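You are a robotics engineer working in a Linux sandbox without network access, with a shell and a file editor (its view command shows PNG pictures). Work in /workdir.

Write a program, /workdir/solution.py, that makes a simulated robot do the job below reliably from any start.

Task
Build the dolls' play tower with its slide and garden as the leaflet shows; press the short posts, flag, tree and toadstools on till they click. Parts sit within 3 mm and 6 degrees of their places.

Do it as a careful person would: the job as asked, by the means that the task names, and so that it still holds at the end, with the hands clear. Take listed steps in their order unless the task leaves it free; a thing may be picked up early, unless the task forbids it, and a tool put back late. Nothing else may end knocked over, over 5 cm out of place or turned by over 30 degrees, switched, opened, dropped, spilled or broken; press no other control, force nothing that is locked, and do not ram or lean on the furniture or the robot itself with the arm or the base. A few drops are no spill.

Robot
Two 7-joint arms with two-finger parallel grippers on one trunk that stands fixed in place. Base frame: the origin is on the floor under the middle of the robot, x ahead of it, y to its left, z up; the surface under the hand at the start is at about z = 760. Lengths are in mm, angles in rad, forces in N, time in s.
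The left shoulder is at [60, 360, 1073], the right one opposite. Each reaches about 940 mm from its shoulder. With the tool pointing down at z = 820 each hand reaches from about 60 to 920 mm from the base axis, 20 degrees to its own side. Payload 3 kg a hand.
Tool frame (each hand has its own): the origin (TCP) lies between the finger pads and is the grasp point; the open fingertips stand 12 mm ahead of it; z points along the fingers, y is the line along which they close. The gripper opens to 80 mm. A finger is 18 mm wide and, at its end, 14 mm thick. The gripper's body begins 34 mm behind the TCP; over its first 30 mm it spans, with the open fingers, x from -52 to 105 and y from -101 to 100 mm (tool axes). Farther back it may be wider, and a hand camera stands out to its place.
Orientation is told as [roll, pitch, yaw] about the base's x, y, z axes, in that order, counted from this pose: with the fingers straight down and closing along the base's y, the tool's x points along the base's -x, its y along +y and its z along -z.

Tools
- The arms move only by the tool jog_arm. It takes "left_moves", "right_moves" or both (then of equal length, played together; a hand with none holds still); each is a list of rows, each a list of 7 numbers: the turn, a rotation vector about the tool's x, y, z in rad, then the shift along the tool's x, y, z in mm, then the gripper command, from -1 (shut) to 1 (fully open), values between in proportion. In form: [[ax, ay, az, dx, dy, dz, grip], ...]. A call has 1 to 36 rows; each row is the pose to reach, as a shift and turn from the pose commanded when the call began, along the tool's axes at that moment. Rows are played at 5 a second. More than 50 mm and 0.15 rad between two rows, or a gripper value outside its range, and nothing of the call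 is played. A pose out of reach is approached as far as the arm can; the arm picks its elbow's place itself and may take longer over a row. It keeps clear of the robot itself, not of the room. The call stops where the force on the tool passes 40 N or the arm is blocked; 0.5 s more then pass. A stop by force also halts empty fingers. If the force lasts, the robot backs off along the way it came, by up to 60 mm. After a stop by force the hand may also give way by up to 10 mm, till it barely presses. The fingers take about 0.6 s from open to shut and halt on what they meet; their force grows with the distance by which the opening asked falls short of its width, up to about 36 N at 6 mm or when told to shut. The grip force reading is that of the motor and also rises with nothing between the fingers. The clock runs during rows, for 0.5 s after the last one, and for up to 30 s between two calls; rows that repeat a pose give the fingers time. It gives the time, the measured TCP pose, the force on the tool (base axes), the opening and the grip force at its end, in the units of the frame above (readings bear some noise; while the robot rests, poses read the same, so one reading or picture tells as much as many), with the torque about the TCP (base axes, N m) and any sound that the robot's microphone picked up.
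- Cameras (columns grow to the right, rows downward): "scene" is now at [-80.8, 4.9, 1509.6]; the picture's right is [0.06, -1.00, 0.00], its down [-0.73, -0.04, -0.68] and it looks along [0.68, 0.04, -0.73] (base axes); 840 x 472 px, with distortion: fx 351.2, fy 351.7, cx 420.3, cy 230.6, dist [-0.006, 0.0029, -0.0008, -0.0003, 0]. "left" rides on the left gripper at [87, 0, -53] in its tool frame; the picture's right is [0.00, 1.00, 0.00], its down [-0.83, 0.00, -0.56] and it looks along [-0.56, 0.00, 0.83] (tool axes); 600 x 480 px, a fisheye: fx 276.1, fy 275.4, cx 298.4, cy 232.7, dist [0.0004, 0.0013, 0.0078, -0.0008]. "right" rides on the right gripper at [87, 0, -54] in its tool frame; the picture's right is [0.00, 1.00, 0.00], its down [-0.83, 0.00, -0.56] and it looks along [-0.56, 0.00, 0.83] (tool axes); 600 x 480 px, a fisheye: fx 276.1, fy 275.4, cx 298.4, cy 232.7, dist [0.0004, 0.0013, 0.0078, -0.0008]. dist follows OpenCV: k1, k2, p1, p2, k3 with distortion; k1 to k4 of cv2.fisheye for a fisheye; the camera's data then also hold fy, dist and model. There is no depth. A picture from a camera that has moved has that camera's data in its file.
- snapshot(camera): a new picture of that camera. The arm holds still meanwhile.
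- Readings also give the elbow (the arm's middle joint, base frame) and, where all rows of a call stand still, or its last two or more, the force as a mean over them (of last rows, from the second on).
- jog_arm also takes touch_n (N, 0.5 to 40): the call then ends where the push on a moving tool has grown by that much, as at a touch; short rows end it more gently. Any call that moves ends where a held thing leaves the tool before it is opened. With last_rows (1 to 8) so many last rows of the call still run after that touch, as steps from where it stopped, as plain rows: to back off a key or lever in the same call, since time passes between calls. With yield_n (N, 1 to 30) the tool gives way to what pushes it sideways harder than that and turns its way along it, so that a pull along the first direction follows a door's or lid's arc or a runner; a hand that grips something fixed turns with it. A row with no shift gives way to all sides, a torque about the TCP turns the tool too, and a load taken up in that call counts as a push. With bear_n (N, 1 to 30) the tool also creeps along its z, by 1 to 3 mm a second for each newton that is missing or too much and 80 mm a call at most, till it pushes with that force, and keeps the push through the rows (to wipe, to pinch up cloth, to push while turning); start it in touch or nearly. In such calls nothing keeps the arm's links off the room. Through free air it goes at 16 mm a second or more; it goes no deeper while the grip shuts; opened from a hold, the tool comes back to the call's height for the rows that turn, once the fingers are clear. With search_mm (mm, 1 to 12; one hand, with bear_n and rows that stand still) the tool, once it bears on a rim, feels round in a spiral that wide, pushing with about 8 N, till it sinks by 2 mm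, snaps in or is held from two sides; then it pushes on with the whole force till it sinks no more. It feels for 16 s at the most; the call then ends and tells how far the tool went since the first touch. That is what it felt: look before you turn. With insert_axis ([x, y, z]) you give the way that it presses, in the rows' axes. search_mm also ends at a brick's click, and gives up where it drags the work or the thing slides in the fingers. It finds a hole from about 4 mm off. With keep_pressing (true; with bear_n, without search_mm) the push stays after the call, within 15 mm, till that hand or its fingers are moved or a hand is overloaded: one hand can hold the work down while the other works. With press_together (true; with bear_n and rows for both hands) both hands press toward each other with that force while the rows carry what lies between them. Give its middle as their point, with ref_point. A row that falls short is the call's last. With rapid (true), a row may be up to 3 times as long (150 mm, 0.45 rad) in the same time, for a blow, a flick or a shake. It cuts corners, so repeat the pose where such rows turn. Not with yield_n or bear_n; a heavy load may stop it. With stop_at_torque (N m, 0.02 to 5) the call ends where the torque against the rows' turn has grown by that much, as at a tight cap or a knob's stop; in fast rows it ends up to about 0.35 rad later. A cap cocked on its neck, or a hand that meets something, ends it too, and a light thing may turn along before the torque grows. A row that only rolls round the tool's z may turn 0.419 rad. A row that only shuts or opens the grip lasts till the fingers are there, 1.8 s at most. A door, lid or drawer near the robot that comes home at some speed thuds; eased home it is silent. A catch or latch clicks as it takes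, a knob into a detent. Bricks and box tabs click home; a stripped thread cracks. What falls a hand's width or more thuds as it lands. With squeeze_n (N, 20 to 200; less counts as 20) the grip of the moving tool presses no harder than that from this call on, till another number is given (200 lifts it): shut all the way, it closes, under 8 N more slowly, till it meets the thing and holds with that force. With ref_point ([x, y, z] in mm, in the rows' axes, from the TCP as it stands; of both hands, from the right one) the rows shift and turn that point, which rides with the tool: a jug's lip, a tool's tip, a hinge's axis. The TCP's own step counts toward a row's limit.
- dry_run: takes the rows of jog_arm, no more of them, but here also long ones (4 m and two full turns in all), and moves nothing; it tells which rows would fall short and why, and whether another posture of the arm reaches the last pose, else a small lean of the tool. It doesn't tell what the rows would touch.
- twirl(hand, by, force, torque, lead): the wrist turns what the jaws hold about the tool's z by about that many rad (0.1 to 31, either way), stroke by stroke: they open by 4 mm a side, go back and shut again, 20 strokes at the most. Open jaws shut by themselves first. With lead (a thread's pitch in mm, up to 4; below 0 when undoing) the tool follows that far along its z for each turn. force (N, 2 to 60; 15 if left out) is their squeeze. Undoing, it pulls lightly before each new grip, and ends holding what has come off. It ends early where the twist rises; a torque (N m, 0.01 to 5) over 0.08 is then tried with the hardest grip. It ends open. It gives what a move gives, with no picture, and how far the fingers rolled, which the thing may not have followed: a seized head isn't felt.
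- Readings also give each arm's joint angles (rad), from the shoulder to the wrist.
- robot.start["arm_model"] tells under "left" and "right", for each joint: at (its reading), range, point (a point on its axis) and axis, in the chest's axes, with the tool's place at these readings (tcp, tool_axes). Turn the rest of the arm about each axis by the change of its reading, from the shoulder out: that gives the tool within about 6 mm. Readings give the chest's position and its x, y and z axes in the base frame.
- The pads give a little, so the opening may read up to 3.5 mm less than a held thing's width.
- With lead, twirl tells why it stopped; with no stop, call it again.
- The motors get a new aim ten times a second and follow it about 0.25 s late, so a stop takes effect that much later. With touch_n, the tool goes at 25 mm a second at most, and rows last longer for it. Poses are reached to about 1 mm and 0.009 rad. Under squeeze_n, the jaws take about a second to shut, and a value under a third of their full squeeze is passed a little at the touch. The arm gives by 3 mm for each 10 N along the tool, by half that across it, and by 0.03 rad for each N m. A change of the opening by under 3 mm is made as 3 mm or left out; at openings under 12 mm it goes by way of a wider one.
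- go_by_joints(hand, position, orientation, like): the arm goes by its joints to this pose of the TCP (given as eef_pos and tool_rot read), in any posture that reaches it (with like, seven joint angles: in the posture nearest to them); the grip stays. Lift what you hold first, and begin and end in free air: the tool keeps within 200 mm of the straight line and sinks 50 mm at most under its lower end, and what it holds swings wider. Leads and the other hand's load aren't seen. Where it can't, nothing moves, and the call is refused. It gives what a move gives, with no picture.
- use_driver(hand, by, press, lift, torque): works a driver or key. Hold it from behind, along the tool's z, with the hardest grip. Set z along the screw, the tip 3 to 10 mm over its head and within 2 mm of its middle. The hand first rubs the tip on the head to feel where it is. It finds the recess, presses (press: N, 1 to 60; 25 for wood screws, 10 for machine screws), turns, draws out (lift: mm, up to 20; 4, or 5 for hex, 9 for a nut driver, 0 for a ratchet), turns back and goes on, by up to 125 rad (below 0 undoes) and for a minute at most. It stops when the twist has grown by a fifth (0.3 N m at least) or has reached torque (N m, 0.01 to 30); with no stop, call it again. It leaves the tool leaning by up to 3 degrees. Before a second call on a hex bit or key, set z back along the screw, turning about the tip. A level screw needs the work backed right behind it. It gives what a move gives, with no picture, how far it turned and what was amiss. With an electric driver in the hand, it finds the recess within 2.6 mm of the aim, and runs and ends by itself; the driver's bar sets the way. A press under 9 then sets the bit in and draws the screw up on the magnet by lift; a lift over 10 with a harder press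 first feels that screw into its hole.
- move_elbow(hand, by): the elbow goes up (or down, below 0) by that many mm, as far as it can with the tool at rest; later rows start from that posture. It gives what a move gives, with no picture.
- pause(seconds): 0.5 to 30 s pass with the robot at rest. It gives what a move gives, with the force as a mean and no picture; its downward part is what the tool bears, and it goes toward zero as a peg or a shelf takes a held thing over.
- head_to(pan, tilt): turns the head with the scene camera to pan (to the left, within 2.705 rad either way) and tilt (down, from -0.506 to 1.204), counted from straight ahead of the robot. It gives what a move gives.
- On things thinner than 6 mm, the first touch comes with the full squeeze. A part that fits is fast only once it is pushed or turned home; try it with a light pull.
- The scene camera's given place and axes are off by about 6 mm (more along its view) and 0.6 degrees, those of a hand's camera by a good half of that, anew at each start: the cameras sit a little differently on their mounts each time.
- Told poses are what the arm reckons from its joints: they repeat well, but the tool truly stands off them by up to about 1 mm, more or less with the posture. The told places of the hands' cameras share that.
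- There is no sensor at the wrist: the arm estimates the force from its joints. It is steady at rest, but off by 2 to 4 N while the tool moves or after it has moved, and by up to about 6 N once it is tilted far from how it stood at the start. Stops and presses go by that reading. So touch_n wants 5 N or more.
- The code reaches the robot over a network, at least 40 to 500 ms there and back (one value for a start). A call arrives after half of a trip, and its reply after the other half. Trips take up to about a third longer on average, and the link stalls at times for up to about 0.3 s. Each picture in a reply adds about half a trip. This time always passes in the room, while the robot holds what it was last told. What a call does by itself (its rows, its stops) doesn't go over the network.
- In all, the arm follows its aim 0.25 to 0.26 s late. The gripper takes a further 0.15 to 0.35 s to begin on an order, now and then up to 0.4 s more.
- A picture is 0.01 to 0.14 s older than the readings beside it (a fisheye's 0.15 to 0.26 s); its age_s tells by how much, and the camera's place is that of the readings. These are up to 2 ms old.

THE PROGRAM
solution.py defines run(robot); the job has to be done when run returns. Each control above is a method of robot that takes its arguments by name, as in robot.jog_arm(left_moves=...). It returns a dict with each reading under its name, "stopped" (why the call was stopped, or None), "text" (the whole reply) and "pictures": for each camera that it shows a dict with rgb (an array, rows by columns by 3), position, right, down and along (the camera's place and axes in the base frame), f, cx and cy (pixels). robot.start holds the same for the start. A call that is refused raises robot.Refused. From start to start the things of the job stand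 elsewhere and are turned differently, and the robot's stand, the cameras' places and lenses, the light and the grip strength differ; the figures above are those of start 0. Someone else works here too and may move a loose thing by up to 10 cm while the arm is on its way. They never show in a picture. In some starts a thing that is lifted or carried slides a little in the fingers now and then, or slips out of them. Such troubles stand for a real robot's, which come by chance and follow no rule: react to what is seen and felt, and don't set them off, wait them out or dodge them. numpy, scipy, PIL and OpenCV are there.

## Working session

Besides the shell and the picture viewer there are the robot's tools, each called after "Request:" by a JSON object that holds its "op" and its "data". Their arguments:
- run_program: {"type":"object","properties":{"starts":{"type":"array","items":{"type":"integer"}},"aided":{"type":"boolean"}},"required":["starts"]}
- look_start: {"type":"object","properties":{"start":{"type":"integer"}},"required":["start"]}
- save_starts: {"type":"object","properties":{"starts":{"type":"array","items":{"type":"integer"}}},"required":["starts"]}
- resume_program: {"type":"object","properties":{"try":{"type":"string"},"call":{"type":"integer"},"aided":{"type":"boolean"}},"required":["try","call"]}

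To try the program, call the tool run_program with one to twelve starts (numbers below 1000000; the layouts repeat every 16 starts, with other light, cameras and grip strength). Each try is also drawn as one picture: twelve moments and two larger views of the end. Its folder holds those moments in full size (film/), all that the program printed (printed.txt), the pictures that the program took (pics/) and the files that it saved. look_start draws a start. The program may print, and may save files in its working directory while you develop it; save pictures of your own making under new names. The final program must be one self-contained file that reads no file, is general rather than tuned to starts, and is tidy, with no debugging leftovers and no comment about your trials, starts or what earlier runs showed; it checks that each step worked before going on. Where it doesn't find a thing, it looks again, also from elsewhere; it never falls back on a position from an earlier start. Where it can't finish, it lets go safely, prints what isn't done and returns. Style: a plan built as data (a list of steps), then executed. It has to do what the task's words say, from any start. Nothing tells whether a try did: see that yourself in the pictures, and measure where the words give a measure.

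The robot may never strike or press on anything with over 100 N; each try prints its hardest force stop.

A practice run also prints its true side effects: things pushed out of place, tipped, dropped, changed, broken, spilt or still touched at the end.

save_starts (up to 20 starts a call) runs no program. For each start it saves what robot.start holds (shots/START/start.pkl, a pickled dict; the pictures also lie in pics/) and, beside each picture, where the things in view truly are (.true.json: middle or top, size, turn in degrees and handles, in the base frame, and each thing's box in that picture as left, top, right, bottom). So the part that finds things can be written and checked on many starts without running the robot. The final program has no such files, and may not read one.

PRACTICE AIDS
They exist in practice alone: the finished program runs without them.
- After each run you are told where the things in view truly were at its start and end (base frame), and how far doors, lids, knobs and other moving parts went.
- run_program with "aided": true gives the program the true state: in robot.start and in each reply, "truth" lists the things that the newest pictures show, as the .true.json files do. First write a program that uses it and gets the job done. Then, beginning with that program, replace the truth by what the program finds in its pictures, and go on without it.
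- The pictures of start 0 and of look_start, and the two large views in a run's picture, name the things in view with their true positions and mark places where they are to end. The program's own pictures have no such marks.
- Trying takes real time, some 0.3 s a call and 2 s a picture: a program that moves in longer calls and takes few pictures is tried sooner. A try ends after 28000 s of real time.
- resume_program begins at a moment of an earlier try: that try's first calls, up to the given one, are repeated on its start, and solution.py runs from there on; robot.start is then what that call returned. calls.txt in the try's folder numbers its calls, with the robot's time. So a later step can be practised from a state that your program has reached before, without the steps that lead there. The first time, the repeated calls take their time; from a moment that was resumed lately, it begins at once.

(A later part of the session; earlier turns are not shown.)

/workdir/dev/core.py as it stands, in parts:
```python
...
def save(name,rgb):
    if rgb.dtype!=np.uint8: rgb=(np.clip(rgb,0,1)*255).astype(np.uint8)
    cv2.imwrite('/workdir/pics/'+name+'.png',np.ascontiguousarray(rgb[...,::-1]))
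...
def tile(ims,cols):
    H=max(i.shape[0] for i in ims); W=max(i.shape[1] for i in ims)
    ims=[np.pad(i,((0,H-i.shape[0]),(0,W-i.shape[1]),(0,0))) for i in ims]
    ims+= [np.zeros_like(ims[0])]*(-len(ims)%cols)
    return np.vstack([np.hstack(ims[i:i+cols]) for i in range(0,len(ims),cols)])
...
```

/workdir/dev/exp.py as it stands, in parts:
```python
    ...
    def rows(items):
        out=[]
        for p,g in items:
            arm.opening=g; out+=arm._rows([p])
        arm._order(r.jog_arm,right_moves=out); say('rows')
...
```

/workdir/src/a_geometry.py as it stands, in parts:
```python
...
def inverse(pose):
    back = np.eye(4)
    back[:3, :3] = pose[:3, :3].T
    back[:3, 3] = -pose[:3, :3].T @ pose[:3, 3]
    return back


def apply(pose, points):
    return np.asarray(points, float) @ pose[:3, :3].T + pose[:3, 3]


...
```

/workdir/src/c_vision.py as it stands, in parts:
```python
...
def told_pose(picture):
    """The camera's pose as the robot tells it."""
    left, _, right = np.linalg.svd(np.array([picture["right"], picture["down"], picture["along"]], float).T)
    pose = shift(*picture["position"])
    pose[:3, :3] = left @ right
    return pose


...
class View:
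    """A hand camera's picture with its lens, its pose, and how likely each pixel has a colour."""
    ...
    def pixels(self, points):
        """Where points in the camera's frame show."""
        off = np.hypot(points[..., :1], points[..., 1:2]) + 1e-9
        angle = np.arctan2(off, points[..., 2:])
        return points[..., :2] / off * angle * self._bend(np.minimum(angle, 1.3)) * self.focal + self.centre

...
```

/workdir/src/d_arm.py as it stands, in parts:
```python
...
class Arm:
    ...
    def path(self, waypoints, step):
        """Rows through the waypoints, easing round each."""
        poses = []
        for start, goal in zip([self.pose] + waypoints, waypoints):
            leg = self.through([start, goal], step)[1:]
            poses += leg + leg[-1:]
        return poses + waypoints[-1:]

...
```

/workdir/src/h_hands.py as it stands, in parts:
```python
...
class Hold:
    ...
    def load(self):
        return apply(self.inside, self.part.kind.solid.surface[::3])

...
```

View /workdir/pics/v.png

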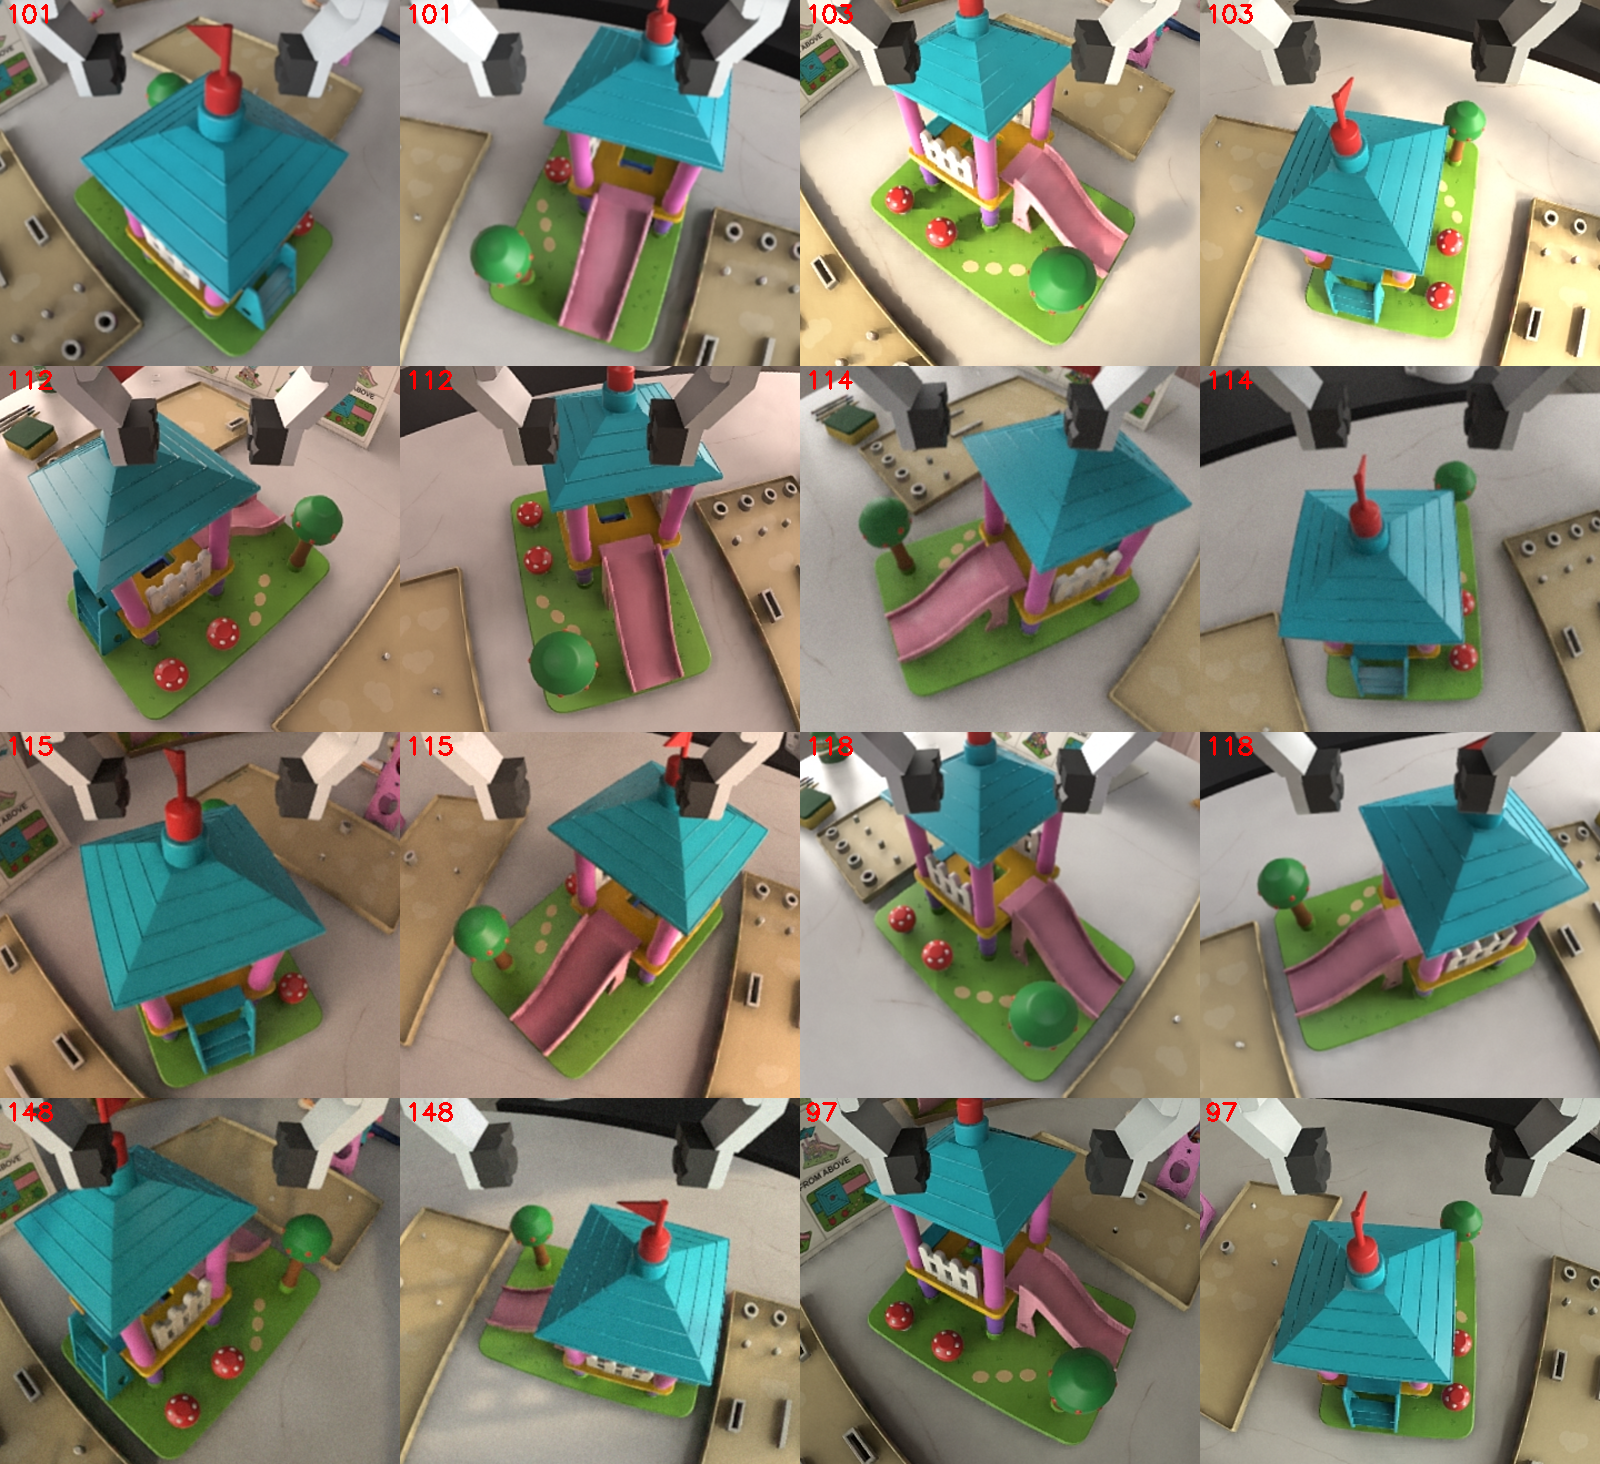

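Request:
{"op": "run_program", "data": {"starts": [136,121,138,123,124,141,158,143]}}

```text
start 136: the program ran to its end; ended at 1488 s after 578 calls; force stops 0; side effects: none; picture: runs/060_start136/film.png
truly, at the start (base frame, mm): tower lawn plate middle [697.0, 87.0, 770.0], turned 177.0 degrees; toy sandpit middle [767.0, -191.0, 773.0], turned -94.0 degrees; tall post middle [598.0, 397.0, 808.0], turned -90.0 degrees; tall post middle [598.0, 353.0, 808.0], turned -90.0 degrees; tall post middle [598.0, 309.0, 808.0], turned -90.0 degrees; tall post middle [598.0, 265.0, 808.0], turned -90.0 degrees; tower deck middle [686.0, 361.0, 776.0], turned -90.0 degrees; slide chute middle [859.0, -153.0, 804.0], turned -94.0 degrees; toy ladder middle [773.0, -101.0, 804.0], turned 86.0 degrees; toy railing middle [686.0, 267.0, 787.0], turned 0.0 degrees; toy railing middle [824.0, 268.0, 787.0], turned 0.0 degrees; tower roof middle [824.0, 360.0, 794.0], turned -90.0 degrees; short post middle [553.0, 397.0, 804.0], turned -90.0 degrees; short post middle [553.0, 353.0, 804.0], turned -90.0 degrees; short post middle [553.0, 309.0, 804.0], turned -90.0 degrees; short post middle [553.0, 265.0, 804.0], turned -90.0 degrees
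truly, at the end (base frame, mm): tower lawn plate middle [693.0, 88.0, 770.0], turned 177.0 degrees; toy sandpit middle [731.0, 64.0, 777.0], turned -3.0 degrees; tall post middle [688.0, 26.0, 878.0], turned -168.0 degrees; tall post middle [692.0, 106.0, 878.0], turned -153.0 degrees; tall post middle [772.0, 102.0, 878.0], turned -78.0 degrees; tall post middle [768.0, 22.0, 878.0], turned -92.0 degrees; tower deck middle [730.0, 64.0, 829.0], turned 87.0 degrees; slide chute middle [629.0, 68.0, 808.0], turned 177.0 degrees; toy ladder middle [793.0, 61.0, 808.0], turned -3.0 degrees; toy railing middle [729.0, 21.0, 847.0], turned 176.0 degrees; tower roof middle [730.0, 64.0, 944.0], turned 177.0 degrees; short post middle [692.0, 106.0, 809.0], turned -109.0 degrees; short post middle [688.0, 26.0, 809.0], turned -108.0 degrees; short post middle [768.0, 22.0, 809.0], turned -122.0 degrees; toy flag middle [723.0, 64.0, 985.0], turned 180.0 degrees; toy tree trunk middle [604.0, 144.0, 802.0], turned -6.0 degrees
The play tower is built.

start 121: the program ran to its end; ended at 1398 s after 605 calls; force stops 0; side effects: none; picture: runs/060_start121/film.png
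truly, at the start (base frame, mm): tower lawn plate middle [619.0, -10.0, 770.0], turned -167.0 degrees; toy sandpit middle [811.0, -303.0, 773.0], turned -89.0 degrees; tall post middle [648.0, 310.0, 808.0], turned -90.0 degrees; tall post middle [648.0, 266.0, 808.0], turned -90.0 degrees; tall post middle [648.0, 222.0, 808.0], turned -90.0 degrees; tall post middle [647.0, 178.0, 808.0], turned -90.0 degrees; tower deck middle [736.0, 273.0, 776.0], turned -90.0 degrees; slide chute middle [900.0, -258.0, 804.0], turned -89.0 degrees; toy ladder middle [810.0, -213.0, 804.0], turned 91.0 degrees; toy railing middle [735.0, 179.0, 787.0], turned 0.0 degrees; toy railing middle [873.0, 178.0, 787.0], turned 0.0 degrees; tower roof middle [874.0, 270.0, 794.0], turned -90.0 degrees; short post middle [603.0, 310.0, 804.0], turned -90.0 degrees; short post middle [603.0, 266.0, 804.0], turned -90.0 degrees; short post middle [603.0, 222.0, 804.0], turned -90.0 degrees; short post middle [602.0, 178.0, 804.0], turned -90.0 degrees
truly, at the end (base frame, mm): tower lawn plate middle [620.0, -12.0, 770.0], turned -166.0 degrees; toy sandpit middle [662.0, -24.0, 777.0], turned -76.0 degrees; tall post middle [632.0, -73.0, 878.0], turned 163.0 degrees; tall post middle [613.0, 5.0, 878.0], turned -76.0 degrees; tall post middle [691.0, 25.0, 878.0], turned -61.0 degrees; tall post middle [710.0, -53.0, 878.0], turned 14.0 degrees; tower deck middle [662.0, -24.0, 829.0], turned 104.0 degrees; slide chute middle [564.0, -48.0, 808.0], turned -166.0 degrees; toy ladder middle [723.0, -8.0, 808.0], turned 14.0 degrees; toy railing middle [651.0, 18.0, 847.0], turned -166.0 degrees; toy railing middle [673.0, -65.0, 847.0], turned 14.0 degrees; tower roof middle [661.0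, -24.0, 944.0], turned -166.0 degrees; short post middle [613.0, 5.0, 809.0], turned -77.0 degrees; short post middle [633.0, -73.0, 809.0], turned 74.0 degrees; short post middle [710.0, -53.0, 809.0], turned -106.0 degrees; short post middle [691.0, 25.0, 809.0], turned 44.0 degrees
The play tower is built.

start 138: the program ran to its end; ended at 1527 s after 604 calls; force stops 0; side effects: none; picture: runs/060_start138/film.png
truly, at the start (base frame, mm): tower lawn plate middle [599.0, 48.0, 770.0], turned -91.0 degrees; toy sandpit middle [713.0, -256.0, 773.0], turned -93.0 degrees; tall post middle [550.0, 354.0, 808.0], turned -90.0 degrees; tall post middle [550.0, 310.0, 808.0], turned -90.0 degrees; tall post middle [550.0, 266.0, 808.0], turned -90.0 degrees; tall post middle [550.0, 222.0, 808.0], turned -90.0 degrees; tower deck middle [638.0, 318.0, 776.0], turned -90.0 degrees; slide chute middle [805.0, -216.0, 804.0], turned -93.0 degrees; toy ladder middle [717.0, -166.0, 804.0], turned 87.0 degrees; toy railing middle [638.0, 224.0, 787.0], turned 0.0 degrees; toy railing middle [776.0, 224.0, 787.0], turned 0.0 degrees; tower roof middle [776.0, 316.0, 794.0], turned -90.0 degrees; short post middle [505.0, 354.0, 804.0], turned -90.0 degrees; short post middle [505.0, 310.0, 804.0], turned -90.0 degrees; short post middle [505.0, 266.0, 804.0], turned -90.0 degrees; short post middle [505.0, 222.0, 804.0], turned -90.0 degrees
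truly, at the end (base frame, mm): tower lawn plate middle [594.0, 46.0, 770.0], turned -90.0 degrees; toy sandpit middle [616.0, 84.0, 777.0], turned 0.0 degrees; tall post middle [656.0, 44.0, 878.0], turned -167.0 degrees; tall post middle [576.0, 44.0, 878.0], turned 178.0 degrees; tall post middle [656.0, 124.0, 878.0], turned -75.0 degrees; tall post middle [576.0, 124.0, 878.0], turned -75.0 degrees; tower deck middle [616.0, 83.0, 829.0], turned 90.0 degrees; slide chute middle [616.0, -18.0, 808.0], turned -90.0 degrees; toy ladder middle [615.0, 147.0, 808.0], turned 90.0 degrees; toy railing middle [659.0, 84.0, 847.0], turned 90.0 degrees; toy railing middle [573.0, 83.0, 847.0], turned -90.0 degrees; tower roof middle [616.0, 85.0, 944.0], turned -180.0 degrees; short post middle [656.0, 44.0, 809.0], turned -31.0 degrees; short post middle [576.0, 44.0, 809.0], turned -149.0 degrees; short post middle [656.0, 124.0, 809.0], turned -150.0 degrees; short post middle [576.0, 124.0, 809.0], turned -90.0 degrees
tall post 1: not where it was: roof
The play tower is built.

start 123: the program ran to its end; ended at 1525 s after 616 calls; force stops 0; side effects: none; picture: runs/060_start123/film.png
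truly, at the start (base frame, mm): tower lawn plate middle [525.0, -73.0, 770.0], turned -8.0 degrees; toy sandpit middle [711.0, -347.0, 773.0], turned -93.0 degrees; tall post middle [550.0, 254.0, 808.0], turned -90.0 degrees; tall post middle [550.0, 210.0, 808.0], turned -90.0 degrees; tall post middle [550.0, 166.0, 808.0], turned -90.0 degrees; tall post middle [550.0, 122.0, 808.0], turned -90.0 degrees; tower deck middle [638.0, 218.0, 776.0], turned -90.0 degrees; slide chute middle [803.0, -307.0, 804.0], turned -93.0 degrees; toy ladder middle [715.0, -257.0, 804.0], turned 87.0 degrees; toy railing middle [638.0, 124.0, 787.0], turned 0.0 degrees; toy railing middle [776.0, 124.0, 787.0], turned 0.0 degrees; tower roof middle [776.0, 216.0, 794.0], turned -90.0 degrees; short post middle [505.0, 254.0, 804.0], turned -90.0 degrees; short post middle [505.0, 210.0, 804.0], turned -90.0 degrees; short post middle [505.0, 166.0, 804.0], turned -90.0 degrees; short post middle [505.0, 122.0, 804.0], turned -90.0 degrees
truly, at the end (base frame, mm): tower lawn plate middle [527.0, -77.0, 770.0], turned -7.0 degrees; toy sandpit middle [492.0, -50.0, 777.0], turned 173.0 degrees; tall post middle [537.0, -15.0, 878.0], turned 171.0 degrees; tall post middle [458.0, -5.0, 878.0], turned -68.0 degrees; tall post middle [448.0, -85.0, 878.0], turned -98.0 degrees; tall post middle [527.0, -95.0, 878.0], turned -100.0 degrees; tower deck middle [493.0, -50.0, 829.0], turned 83.0 degrees; slide chute middle [593.0, -63.0, 808.0], turned -8.0 degrees; toy ladder middle [430.0, -42.0, 808.0], turned 173.0 degrees; toy railing middle [487.0, -92.0, 847.0], turned 173.0 degrees; toy railing middle [499.0, -7.0, 847.0], turned -7.0 degrees; tower roof middle [493.0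, -50.0, 944.0], turned -97.0 degrees; short post middle [527.0, -95.0, 809.0], turned 158.0 degrees; short post middle [458.0, -5.0, 809.0], turned -83.0 degrees; short post middle [448.0, -85.0, 809.0], turned -68.0 degrees; toy flag middle [500.0, -51.0, 985.0], turned -8.0 degrees
slide: not where it was: slide
The play tower is built.

start 124: the program ran to its end; ended at 1283 s after 609 calls; force stops 0; side effects: none; picture: runs/060_start124/film.png
truly, at the start (base frame, mm): tower lawn plate middle [658.0, -42.0, 770.0], turned -9.0 degrees; toy sandpit middle [803.0, -324.0, 773.0], turned -91.0 degrees; tall post middle [646.0, 246.0, 808.0], turned -91.0 degrees; tall post middle [646.0, 202.0, 808.0], turned -91.0 degrees; tall post middle [645.0, 158.0, 808.0], turned -91.0 degrees; tall post middle [645.0, 114.0, 808.0], turned -91.0 degrees; tower deck middle [734.0, 209.0, 776.0], turned -91.0 degrees; slide chute middle [893.0, -281.0, 804.0], turned -91.0 degrees; toy ladder middle [804.0, -234.0, 804.0], turned 89.0 degrees; toy railing middle [733.0, 115.0, 787.0], turned -1.0 degrees; toy railing middle [871.0, 114.0, 787.0], turned -1.0 degrees; tower roof middle [872.0, 206.0, 794.0], turned -91.0 degrees; short post middle [601.0, 247.0, 804.0], turned -91.0 degrees; short post middle [601.0, 203.0, 804.0], turned -91.0 degrees; short post middle [600.0, 159.0, 804.0], turned -91.0 degrees; short post middle [600.0, 115.0, 804.0], turned -91.0 degrees
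truly, at the end (base frame, mm): tower lawn plate middle [654.0, -51.0, 770.0], turned -7.0 degrees; toy sandpit middle [619.0, -25.0, 777.0], turned 173.0 degrees; tall post middle [664.0, 10.0, 878.0], turned 152.0 degrees; tall post middle [653.0, -69.0, 878.0], turned -84.0 degrees; tall post middle [574.0, -59.0, 878.0], turned -83.0 degrees; tall post middle [584.0, 20.0, 878.0], turned -68.0 degrees; tower deck middle [619.0, -25.0, 829.0], turned 83.0 degrees; slide chute middle [719.0, -38.0, 808.0], turned -7.0 degrees; toy ladder middle [557.0, -17.0, 808.0], turned 173.0 degrees; toy railing middle [614.0, -67.0, 847.0], turned 173.0 degrees; toy railing middle [624.0, 18.0, 847.0], turned -7.0 degrees; tower roof middle [619.0, -25.0, 944.0], turned -97.0 degrees; short post middle [653.0, -69.0, 809.0], turned -24.0 degrees; short post middle [584.0, 20.0, 809.0], turned -84.0 degrees; short post middle [574.0, -59.0, 809.0], turned -83.0 degrees; toy flag middle [626.0, -26.0, 985.0], turned -8.0 degrees
slide: not where it was: railing
tall post 1: not where it was: roof
The play tower is built.

start 141: the program ran to its end; ended at 1374 s after 596 calls; force stops 0; side effects: none; picture: runs/060_start141/film.png
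truly, at the start (base frame, mm): tower lawn plate middle [635.0, -103.0, 770.0], turned 162.0 degrees; toy sandpit middle [714.0, -401.0, 773.0], turned -88.0 degrees; tall post middle [550.0, 204.0, 808.0], turned -90.0 degrees; tall post middle [550.0, 160.0, 808.0], turned -90.0 degrees; tall post middle [550.0, 116.0, 808.0], turned -90.0 degrees; tall post middle [550.0, 72.0, 808.0], turned -90.0 degrees; tower deck middle [638.0, 168.0, 776.0], turned -90.0 degrees; slide chute middle [802.0, -353.0, 804.0], turned -88.0 degrees; toy ladder middle [711.0, -311.0, 804.0], turned 92.0 degrees; toy railing middle [638.0, 74.0, 787.0], turned 0.0 degrees; toy railing middle [776.0, 74.0, 787.0], turned 0.0 degrees; tower roof middle [776.0, 166.0, 794.0], turned -90.0 degrees; short post middle [505.0, 204.0, 804.0], turned -90.0 degrees; short post middle [505.0, 160.0, 804.0], turned -90.0 degrees; short post middle [505.0, 116.0, 804.0], turned -90.0 degrees; short post middle [505.0, 72.0, 804.0], turned -90.0 degrees
truly, at the end (base frame, mm): tower lawn plate middle [629.0, -103.0, 770.0], turned 163.0 degrees; toy sandpit middle [659.0, -135.0, 777.0], turned 163.0 degrees; tall post middle [609.0, -162.0, 878.0], turned -123.0 degrees; tall post middle [709.0, -108.0, 878.0], turned -122.0 degrees; tall post middle [685.0, -185.0, 878.0], turned -137.0 degrees; tall post middle [632.0, -85.0, 878.0], turned -89.0 degrees; tower deck middle [658.0, -134.0, 829.0], turned 73.0 degrees; slide chute middle [562.0, -105.0, 808.0], turned 163.0 degrees; toy ladder middle [718.0, -153.0, 808.0], turned -17.0 degrees; toy railing middle [670.0, -94.0, 847.0], turned 163.0 degrees; toy railing middle [645.0, -175.0, 847.0], turned -17.0 degrees; tower roof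 middle [658.0, -135.0, 944.0], turned 163.0 degrees; short post middle [632.0, -85.0, 809.0], turned -33.0 degrees; short post middle [609.0, -162.0, 809.0], turned -78.0 degrees; short post middle [685.0, -185.0, 809.0], turned -121.0 degrees; toy flag middle [652.0, -134.0, 985.0], turned 168.0 degrees
slide: stopped in row 4 (right hand): the held thing left the tool; the commanded pose is now the measured one
The play tower is built.

start 158: the program ran to its end; ended at 3800 s after 1402 calls; force stops 0; side effects: none; picture: runs/060_start158/film.png
truly, at the start (base frame, mm): tower lawn plate middle [672.0, 34.0, 770.0], turned -88.0 degrees; toy sandpit middle [805.0, -252.0, 773.0], turned -90.0 degrees; tall post middle [650.0, 354.0, 808.0], turned -90.0 degrees; tall post middle [650.0, 310.0, 808.0], turned -90.0 degrees; tall post middle [650.0, 266.0, 808.0], turned -90.0 degrees; tall post middle [650.0, 222.0, 808.0], turned -90.0 degrees; tower deck middle [738.0, 318.0, 776.0], turned -90.0 degrees; slide chute middle [895.0, -208.0, 804.0], turned -90.0 degrees; toy ladder middle [805.0, -162.0, 804.0], turned 90.0 degrees; toy railing middle [738.0, 224.0, 787.0], turned 0.0 degrees; toy railing middle [876.0, 224.0, 787.0], turned 0.0 degrees; tower roof middle [876.0, 316.0, 794.0], turned -90.0 degrees; short post middle [605.0, 354.0, 804.0], turned -90.0 degrees; short post middle [605.0, 310.0, 804.0], turned -90.0 degrees; short post middle [605.0, 266.0, 804.0], turned -90.0 degrees; short post middle [605.0, 222.0, 804.0], turned -90.0 degrees
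truly, at the end (base frame, mm): tower lawn plate middle [670.0, 35.0, 770.0], turned -88.0 degrees; toy sandpit middle [691.0, 74.0, 777.0], turned -87.0 degrees; tall post middle [650.0, 354.0, 808.0], turned -90.0 degrees; tall post middle [650.0, 310.0, 808.0], turned -90.0 degrees; tall post middle [650.0, 266.0, 808.0], turned -90.0 degrees; tall post middle [650.0, 222.0, 808.0], turned -90.0 degrees; tower deck middle [690.0, 75.0, 829.0], turned 92.0 degrees; slide chute middle [694.0, -27.0, 808.0], turned -88.0 degrees; toy ladder middle [687.0, 137.0, 808.0], turned 92.0 degrees; toy railing middle [647.0, 73.0, 847.0], turned -88.0 degrees; toy railing middle [876.0, 224.0, 787.0], turned 0.0 degrees; tower roof middle [474.0, 27.0, 790.0], turned -90.0 degrees; short post middle [652.0, 33.0, 809.0], turned -87.0 degrees; short post middle [732.0, 36.0, 809.0], turned -58.0 degrees; short post middle [729.0, 116.0, 809.0], turned -147.0 degrees; short post middle [649.0, 113.0, 809.0], turned -163.0 degrees
short post 4: not where it was: railing
railing 2: the railing does not show clearly
railing 2: no hand can bring the part to its place
railing 2: not where it was: railing
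railing 2: the fingers shut to 0.0 mm
railing 2: not where it was: railing
railing 2: the railing does not show clearly
railing 2: the fingers shut to 0.0 mm
railing 2: the railing does not show clearly
railing 2: the fingers shut to 0.0 mm
railing 2: the railing does not show clearly
railing 2: not where it was: railing
railing 2: no hand can bring the part to its place
railing 2: no hand can bring the part to its place
railing 2: no hand can bring the part to its place
railing 2: no hand can bring the part to its place
Stopped: railing 2 did not work
Not done: railing 2, tall post 1, tall post 2, tall post 3, tall post 4, roof, trunk, flag, toadstool 1, toadstool 2, crown

start 143: the program ran to its end; ended at 1373 s after 648 calls; force stops 0; side effects: none; picture: runs/060_start143/film.png
truly, at the start (base frame, mm): tower lawn plate middle [623.0, -64.0, 770.0], turned -93.0 degrees; toy sandpit middle [770.0, -355.0, 773.0], turned -89.0 degrees; tall post middle [600.0, 254.0, 808.0], turned -90.0 degrees; tall post middle [600.0, 210.0, 808.0], turned -90.0 degrees; tall post middle [600.0, 166.0, 808.0], turned -90.0 degrees; tall post middle [600.0, 122.0, 808.0], turned -90.0 degrees; tower deck middle [688.0, 218.0, 776.0], turned -90.0 degrees; slide chute middle [859.0, -310.0, 804.0], turned -89.0 degrees; toy ladder middle [769.0, -265.0, 804.0], turned 91.0 degrees; toy railing middle [688.0, 124.0, 787.0], turned 0.0 degrees; toy railing middle [826.0, 124.0, 787.0], turned 0.0 degrees; tower roof middle [826.0, 216.0, 794.0], turned -90.0 degrees; short post middle [555.0, 254.0, 804.0], turned -90.0 degrees; short post middle [555.0, 210.0, 804.0], turned -90.0 degrees; short post middle [555.0, 166.0, 804.0], turned -90.0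 degrees; short post middle [555.0, 122.0, 804.0], turned -90.0 degrees
truly, at the end (base frame, mm): tower lawn plate middle [618.0, -69.0, 770.0], turned -92.0 degrees; toy sandpit middle [641.0, -31.0, 777.0], turned 89.0 degrees; tall post middle [680.0, -73.0, 878.0], turned -122.0 degrees; tall post middle [600.0, -70.0, 878.0], turned -167.0 degrees; tall post middle [682.0, 7.0, 878.0], turned -77.0 degrees; tall post middle [603.0, 10.0, 878.0], turned -106.0 degrees; tower deck middle [641.0, -32.0, 829.0], turned 88.0 degrees; slide chute middle [637.0, -133.0, 808.0], turned -92.0 degrees; toy ladder middle [643.0, 31.0, 808.0], turned 88.0 degrees; toy railing middle [683.0, -34.0, 847.0], turned 88.0 degrees; toy railing middle [598.0, -31.0, 847.0], turned 88.0 degrees; tower roof middle [641.0, -32.0, 944.0], turned -92.0 degrees; short post middle [682.0, 7.0, 809.0], turned -93.0 degrees; short post middle [600.0, -70.0, 809.0], turned -91.0 degrees; short post middle [602.0, 10.0, 809.0], turned -106.0 degrees; toy flag middle [641.0, -39.0, 985.0], turned -92.0 degrees
short post 2: not where it was: railing
deck: stopped in row 4 (left hand): the held thing left the tool; the commanded pose is now the measured one
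ladder: not where it was: tall post
tall post 3: the tall post clings to a finger
The play tower is built.
```

```bash
cd /workdir && md5sum solution.py old/clean_059.py && ls runs/060_start158/pics | wc -l && cat dev/frompics.py && head -5 runs/060_start158/calls.txt && ls runs/060_start158/pics | head -40 && cat runs/060_start158/pics/$(ls runs/060_start158/pics | grep json | sed -n 10p)
```

```text
2bd5b2765010c307992719e6776be438  solution.py
2bd5b2765010c307992719e6776be438  old/clean_059.py
1144
from core import *
def surveyed(folder,start):
    """replays the survey of a clean run from its pictures"""
    st=pickle.load(open(f'/workdir/shots/{start}/start.pkl','rb'))
    files=[f for f in sorted(glob.glob(f'/workdir/runs/{folder}/pics/*.json'),key=lambda f:int(os.path.basename(f).split('_')[0])) if not os.path.basename(f).startswith('000')]
    class R(FakeRobot):
        n=0
        def snapshot(s,camera):
            f=files[s.n]; s.n+=1; assert camera in f,(camera,f)
            return {'pictures':{camera:{**json.load(open(f)),'rgb':cv2.imread(f[:-4]+'png')[...,::-1]}}}
    r=R(st); b=Builder(r); views=[]
    def travel(arm,goal): arm.pose=goal
    b.travel=travel
    look=b.look
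    def keep(arm): views.append(look(arm)); return views[-1]
    b.look=keep
    b.prepare(); return b,views,r
if __name__=='__main__':
    b,views,r=surveyed('053_start105',105)
    t=b.table; print(len(t.parts),len(t.clutter))
    m=b.next_move(PLAN[0]); print(m.part.kind.name,m.cost,m.take.cost,m.take.tool)
    P=Planner(t,m.part)
    for z in (0,-20,-45): print(z,P.room(m.take.arm,m.take.tool@shift(z=z),m.take.grip.opening,True))
    del b.travel,b.look
    for a in b.arms: a.robot=None
    save_state(b,'/tmp/s105.pkl')
    ims=[]
    for v in views:
        if v.arm.name!='right': continue
        im=(np.clip(v.rgb,0,1)*255).astype(np.uint8).copy()
        c=t.clutter[(t.clutter[:,1]<-330)]
        for u in v.pixels(apply(inverse(v.pose),c)).astype(int):
            if 0<=u[0]<600 and 0<=u[1]<480: im[u[1],u[0]]=(0,255,0)
        ims.append(im[::-1,::-1])
    save('v',tile(ims[:2]+ims[-4:],3))
1 2.0 s jog_arm
2 2.1 s snapshot
3 4.8 s jog_arm
4 5.0 s snapshot
5 7.9 s jog_arm
000_left.json
000_left.png
000_right.json
000_right.png
000_scene.json
000_scene.png
002_right.json
002_right.png
004_left.json
004_left.png
008_right.json
008_right.png
012_left.json
012_left.png
015_left.json
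015_left.png
017_left.json
017_left.png
020_left.json
020_left.png
022_left.json
022_left.png
025_left.json
025_left.png
027_left.json
027_left.png
033_right.json
033_right.png
035_right.json
035_right.png
038_right.json
038_right.png
040_right.json
040_right.png
043_right.json
043_right.png
046_right.json
046_right.png
049_right.json
049_right.png
{"position": [472.8, 144.0, 947.5], "right": [0.4629, 0.8864, -0.0032], "down": [0.5452, -0.2818, 0.7895], "along": [0.699, -0.3672, -0.6136], "f": 276.1, "cx": 298.4, "cy": 232.7, "fy": 275.4, "dist": [0.0004, 0.0013, 0.0078, -0.0008], "model": "fisheye", "age_s": 0.238}
```

View /workdir/runs/060_start158/film.png

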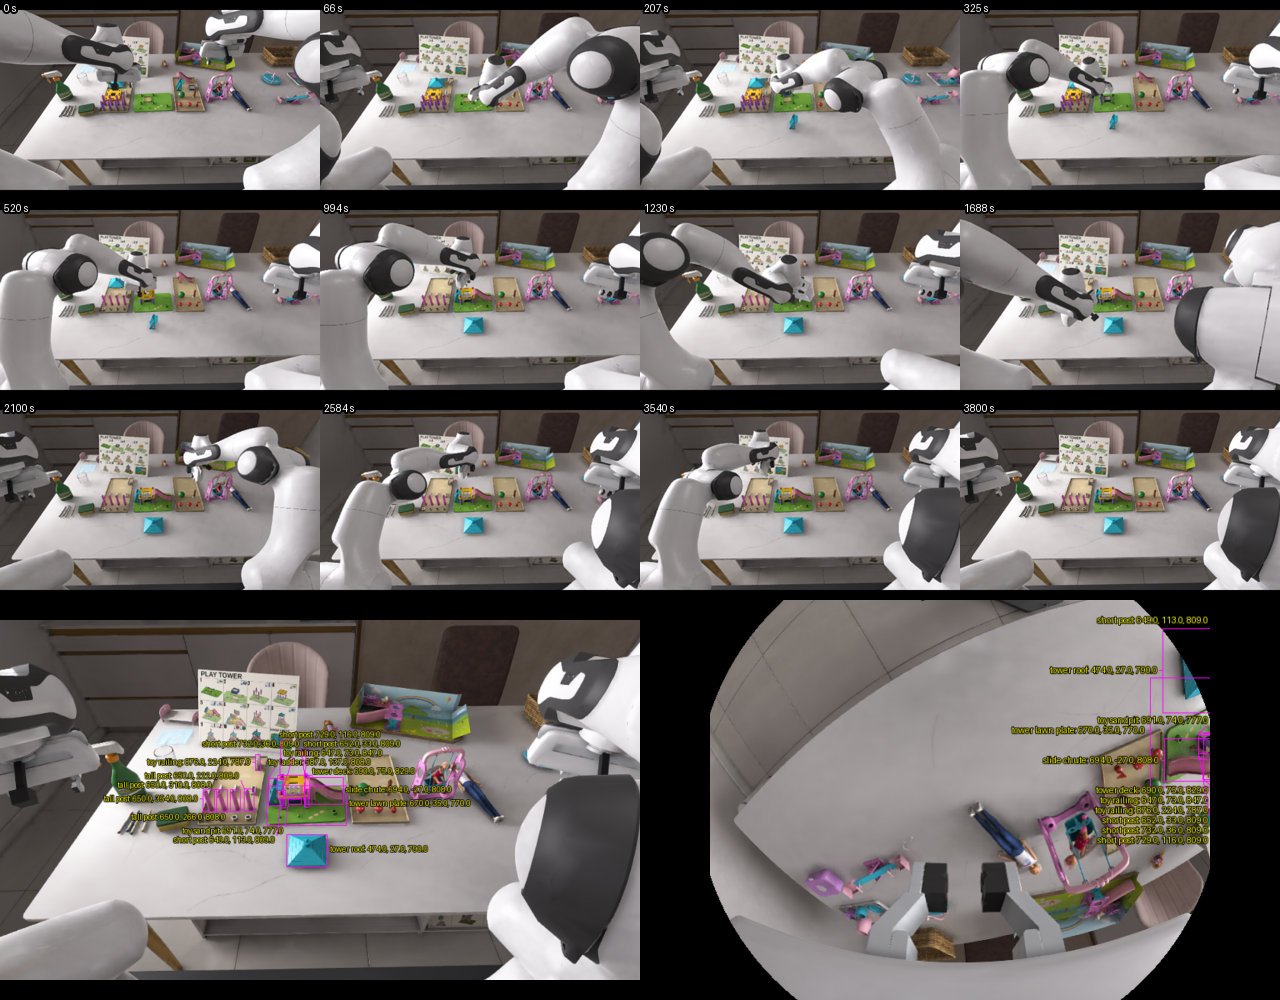

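```bash
cd /workdir/dev && cat > t158.py <<'EOF'
from core import *
folder='060_start158'
files=[f for f in sorted(glob.glob(f'/workdir/runs/{folder}/pics/*.json'),key=lambda f:int(os.path.basename(f).split('_')[0])) if not os.path.basename(f).startswith('000')]
P=np.array([876,224,787.]); rows=[]
for f in files:
    d=json.load(open(f)); C=told_pose(d); l=apply(inverse(C),P); dist=np.linalg.norm(l); ang=math.degrees(math.acos(l[2]/dist))
    if dist<260 and ang<45: rows.append((os.path.basename(f)[:-5],round(dist),round(ang),f,l))
print(len(rows),[r[:3] for r in rows])
ims=[]
for n,dist,ang,f,l in rows[:40]:
    d=json.load(open(f)); v=View.__new__(View); v.focal=np.array([d['f'],d['fy']]); v.centre=np.array([d['cx'],d['cy']]); v.dist=np.array(d['dist'])
    u=v.pixels(l); k=dist/110; im=cv2.imread(f[:-4]+'png')[...,::-1]
    M=np.array([[-k*.8,0,100+k*.8*u[0]],[0,-k*.8,100+k*.8*u[1]]]); im=cv2.warpAffine(np.ascontiguousarray(im),M,(200,200),flags=cv2.INTER_CUBIC)
    cv2.putText(im,n,(3,15),0,.5,(255,0,0),2); ims.append(im)
save('v',tile(ims,8))
EOF
python t158.py; ls ../shots
```

```text
128 [('162_left', 259, 41), ('164_left', 255, 42), ('208_left', 241, 35), ('211_left', 192, 39), ('326_left', 242, 33), ('347_left', 194, 10), ('349_left', 136, 2), ('351_left', 136, 2), ('353_left', 208, 8), ('355_left', 222, 8), ('357_left', 211, 9), ('359_left', 201, 2), ('362_left', 210, 7), ('365_left', 225, 8), ('367_left', 208, 9), ('369_left', 203, 2), ('371_left', 229, 28), ('373_left', 180, 33), ('389_left', 211, 7), ('391_left', 223, 9), ('393_left', 203, 9), ('395_left', 200, 2), ('399_left', 180, 26), ('401_left', 237, 21), ('405_left', 226, 22), ('408_left', 235, 34), ('415_left', 201, 38), ('418_left', 195, 12), ('420_left', 226, 11), ('422_left', 228, 10), ('424_left',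 207, 9), ('427_left', 200, 15), ('429_left', 238, 12), ('432_left', 246, 10), ('434_left', 222, 12), ('448_left', 236, 23), ('451_left', 173, 27), ('453_left', 213, 23), ('456_left', 236, 6), ('458_left', 245, 5), ('460_left', 224, 10), ('462_left', 224, 5), ('479_left', 233, 20), ('481_left', 253, 16), ('691_left', 231, 34), ('699_left', 200, 37), ('702_left', 221, 7), ('704_left', 227, 9), ('706_left', 202, 10), ('708_left', 204, 5), ('711_left', 204, 20), ('713_left', 249, 15), ('717_left', 236, 15), ('824_left', 236, 23), ('826_left', 172, 27), ('828_left', 214, 24), ('831_left', 235, 6), ('833_left', 245, 5), ('835_left', 225, 10), ('837_left', 224, 5), ('945_left', 236, 35), ('952_left', 200, 38), ('965_left', 208, 20), ('967_left', 252, 15), ('971_left', 238, 16), ('974_left', 219, 7), ('976_left', 226, 8), ('978_left', 203, 10), ('980_left', 204, 4), ('1067_left', 236, 23), ('1069_left', 171, 27), ('1071_left', 215, 24), ('1074_left', 236, 6), ('1076_left', 245, 5), ('1078_left', 224, 10), ('1080_left', 225, 5), ('1209_left', 235, 35), ('1216_left', 201, 38), ('1220_left', 220, 7), ('1222_left', 228, 8), ('1224_left', 205, 9), ('1226_left', 205, 4), ('1229_left', 238, 11), ('1233_left', 254, 8), ('1235_left', 243, 7), ('1238_left', 211, 27), ('1244_left', 254, 20), ('1297_left', 232, 21), ('1299_left', 253, 16), ('1339_left', 234, 6), ('1341_left', 245, 6), ('1343_left', 225, 10), ('1345_left', 223, 5), ('1348_left', 236, 11), ('1350_left', 226, 15), ('1352_left', 183, 16), ('1354_left', 202, 13), ('1357_left', 238, 12), ('1359_left', 228, 16), ('1361_left', 183, 17), ('1363_left', 203, 15), ('1366_left', 215, 7), ('1368_left', 223, 9), ('1370_left', 201, 10), ('1372_left', 201, 3), ('1379_left', 238, 25), ('1393_left', 234, 11), ('1395_left', 226, 15), ('1398_left',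 183, 15), ('1400_left', 202, 13), ('1403_left', 238, 11), ('1405_left', 227, 15), ('1407_left', 182, 17), ('1409_left', 204, 14), ('1416_left', 238, 25), ('1430_left', 234, 11), ('1432_left', 225, 15), ('1434_left', 181, 16), ('1436_left', 202, 13), ('1439_left', 238, 12), ('1441_left', 227, 15), ('1443_left', 183, 16), ('1445_left', 203, 14), ('1452_left', 238, 25), ('1467_left', 235, 11), ('1469_left', 226, 15), ('1471_left', 183, 16), ('1473_left', 202, 14)]
0
1
10
105
11
12
13
14
15
2
3
4
5
6
7
8
9
```

Request:
{"op": "save_starts", "data": {"starts": [158,141]}}

```text
shots/158: start.pkl, pics/000_scene.true.json, pics/000_right.true.json, pics/000_left.true.json
shots/141: start.pkl, pics/000_scene.true.json, pics/000_right.true.json, pics/000_left.true.json
```

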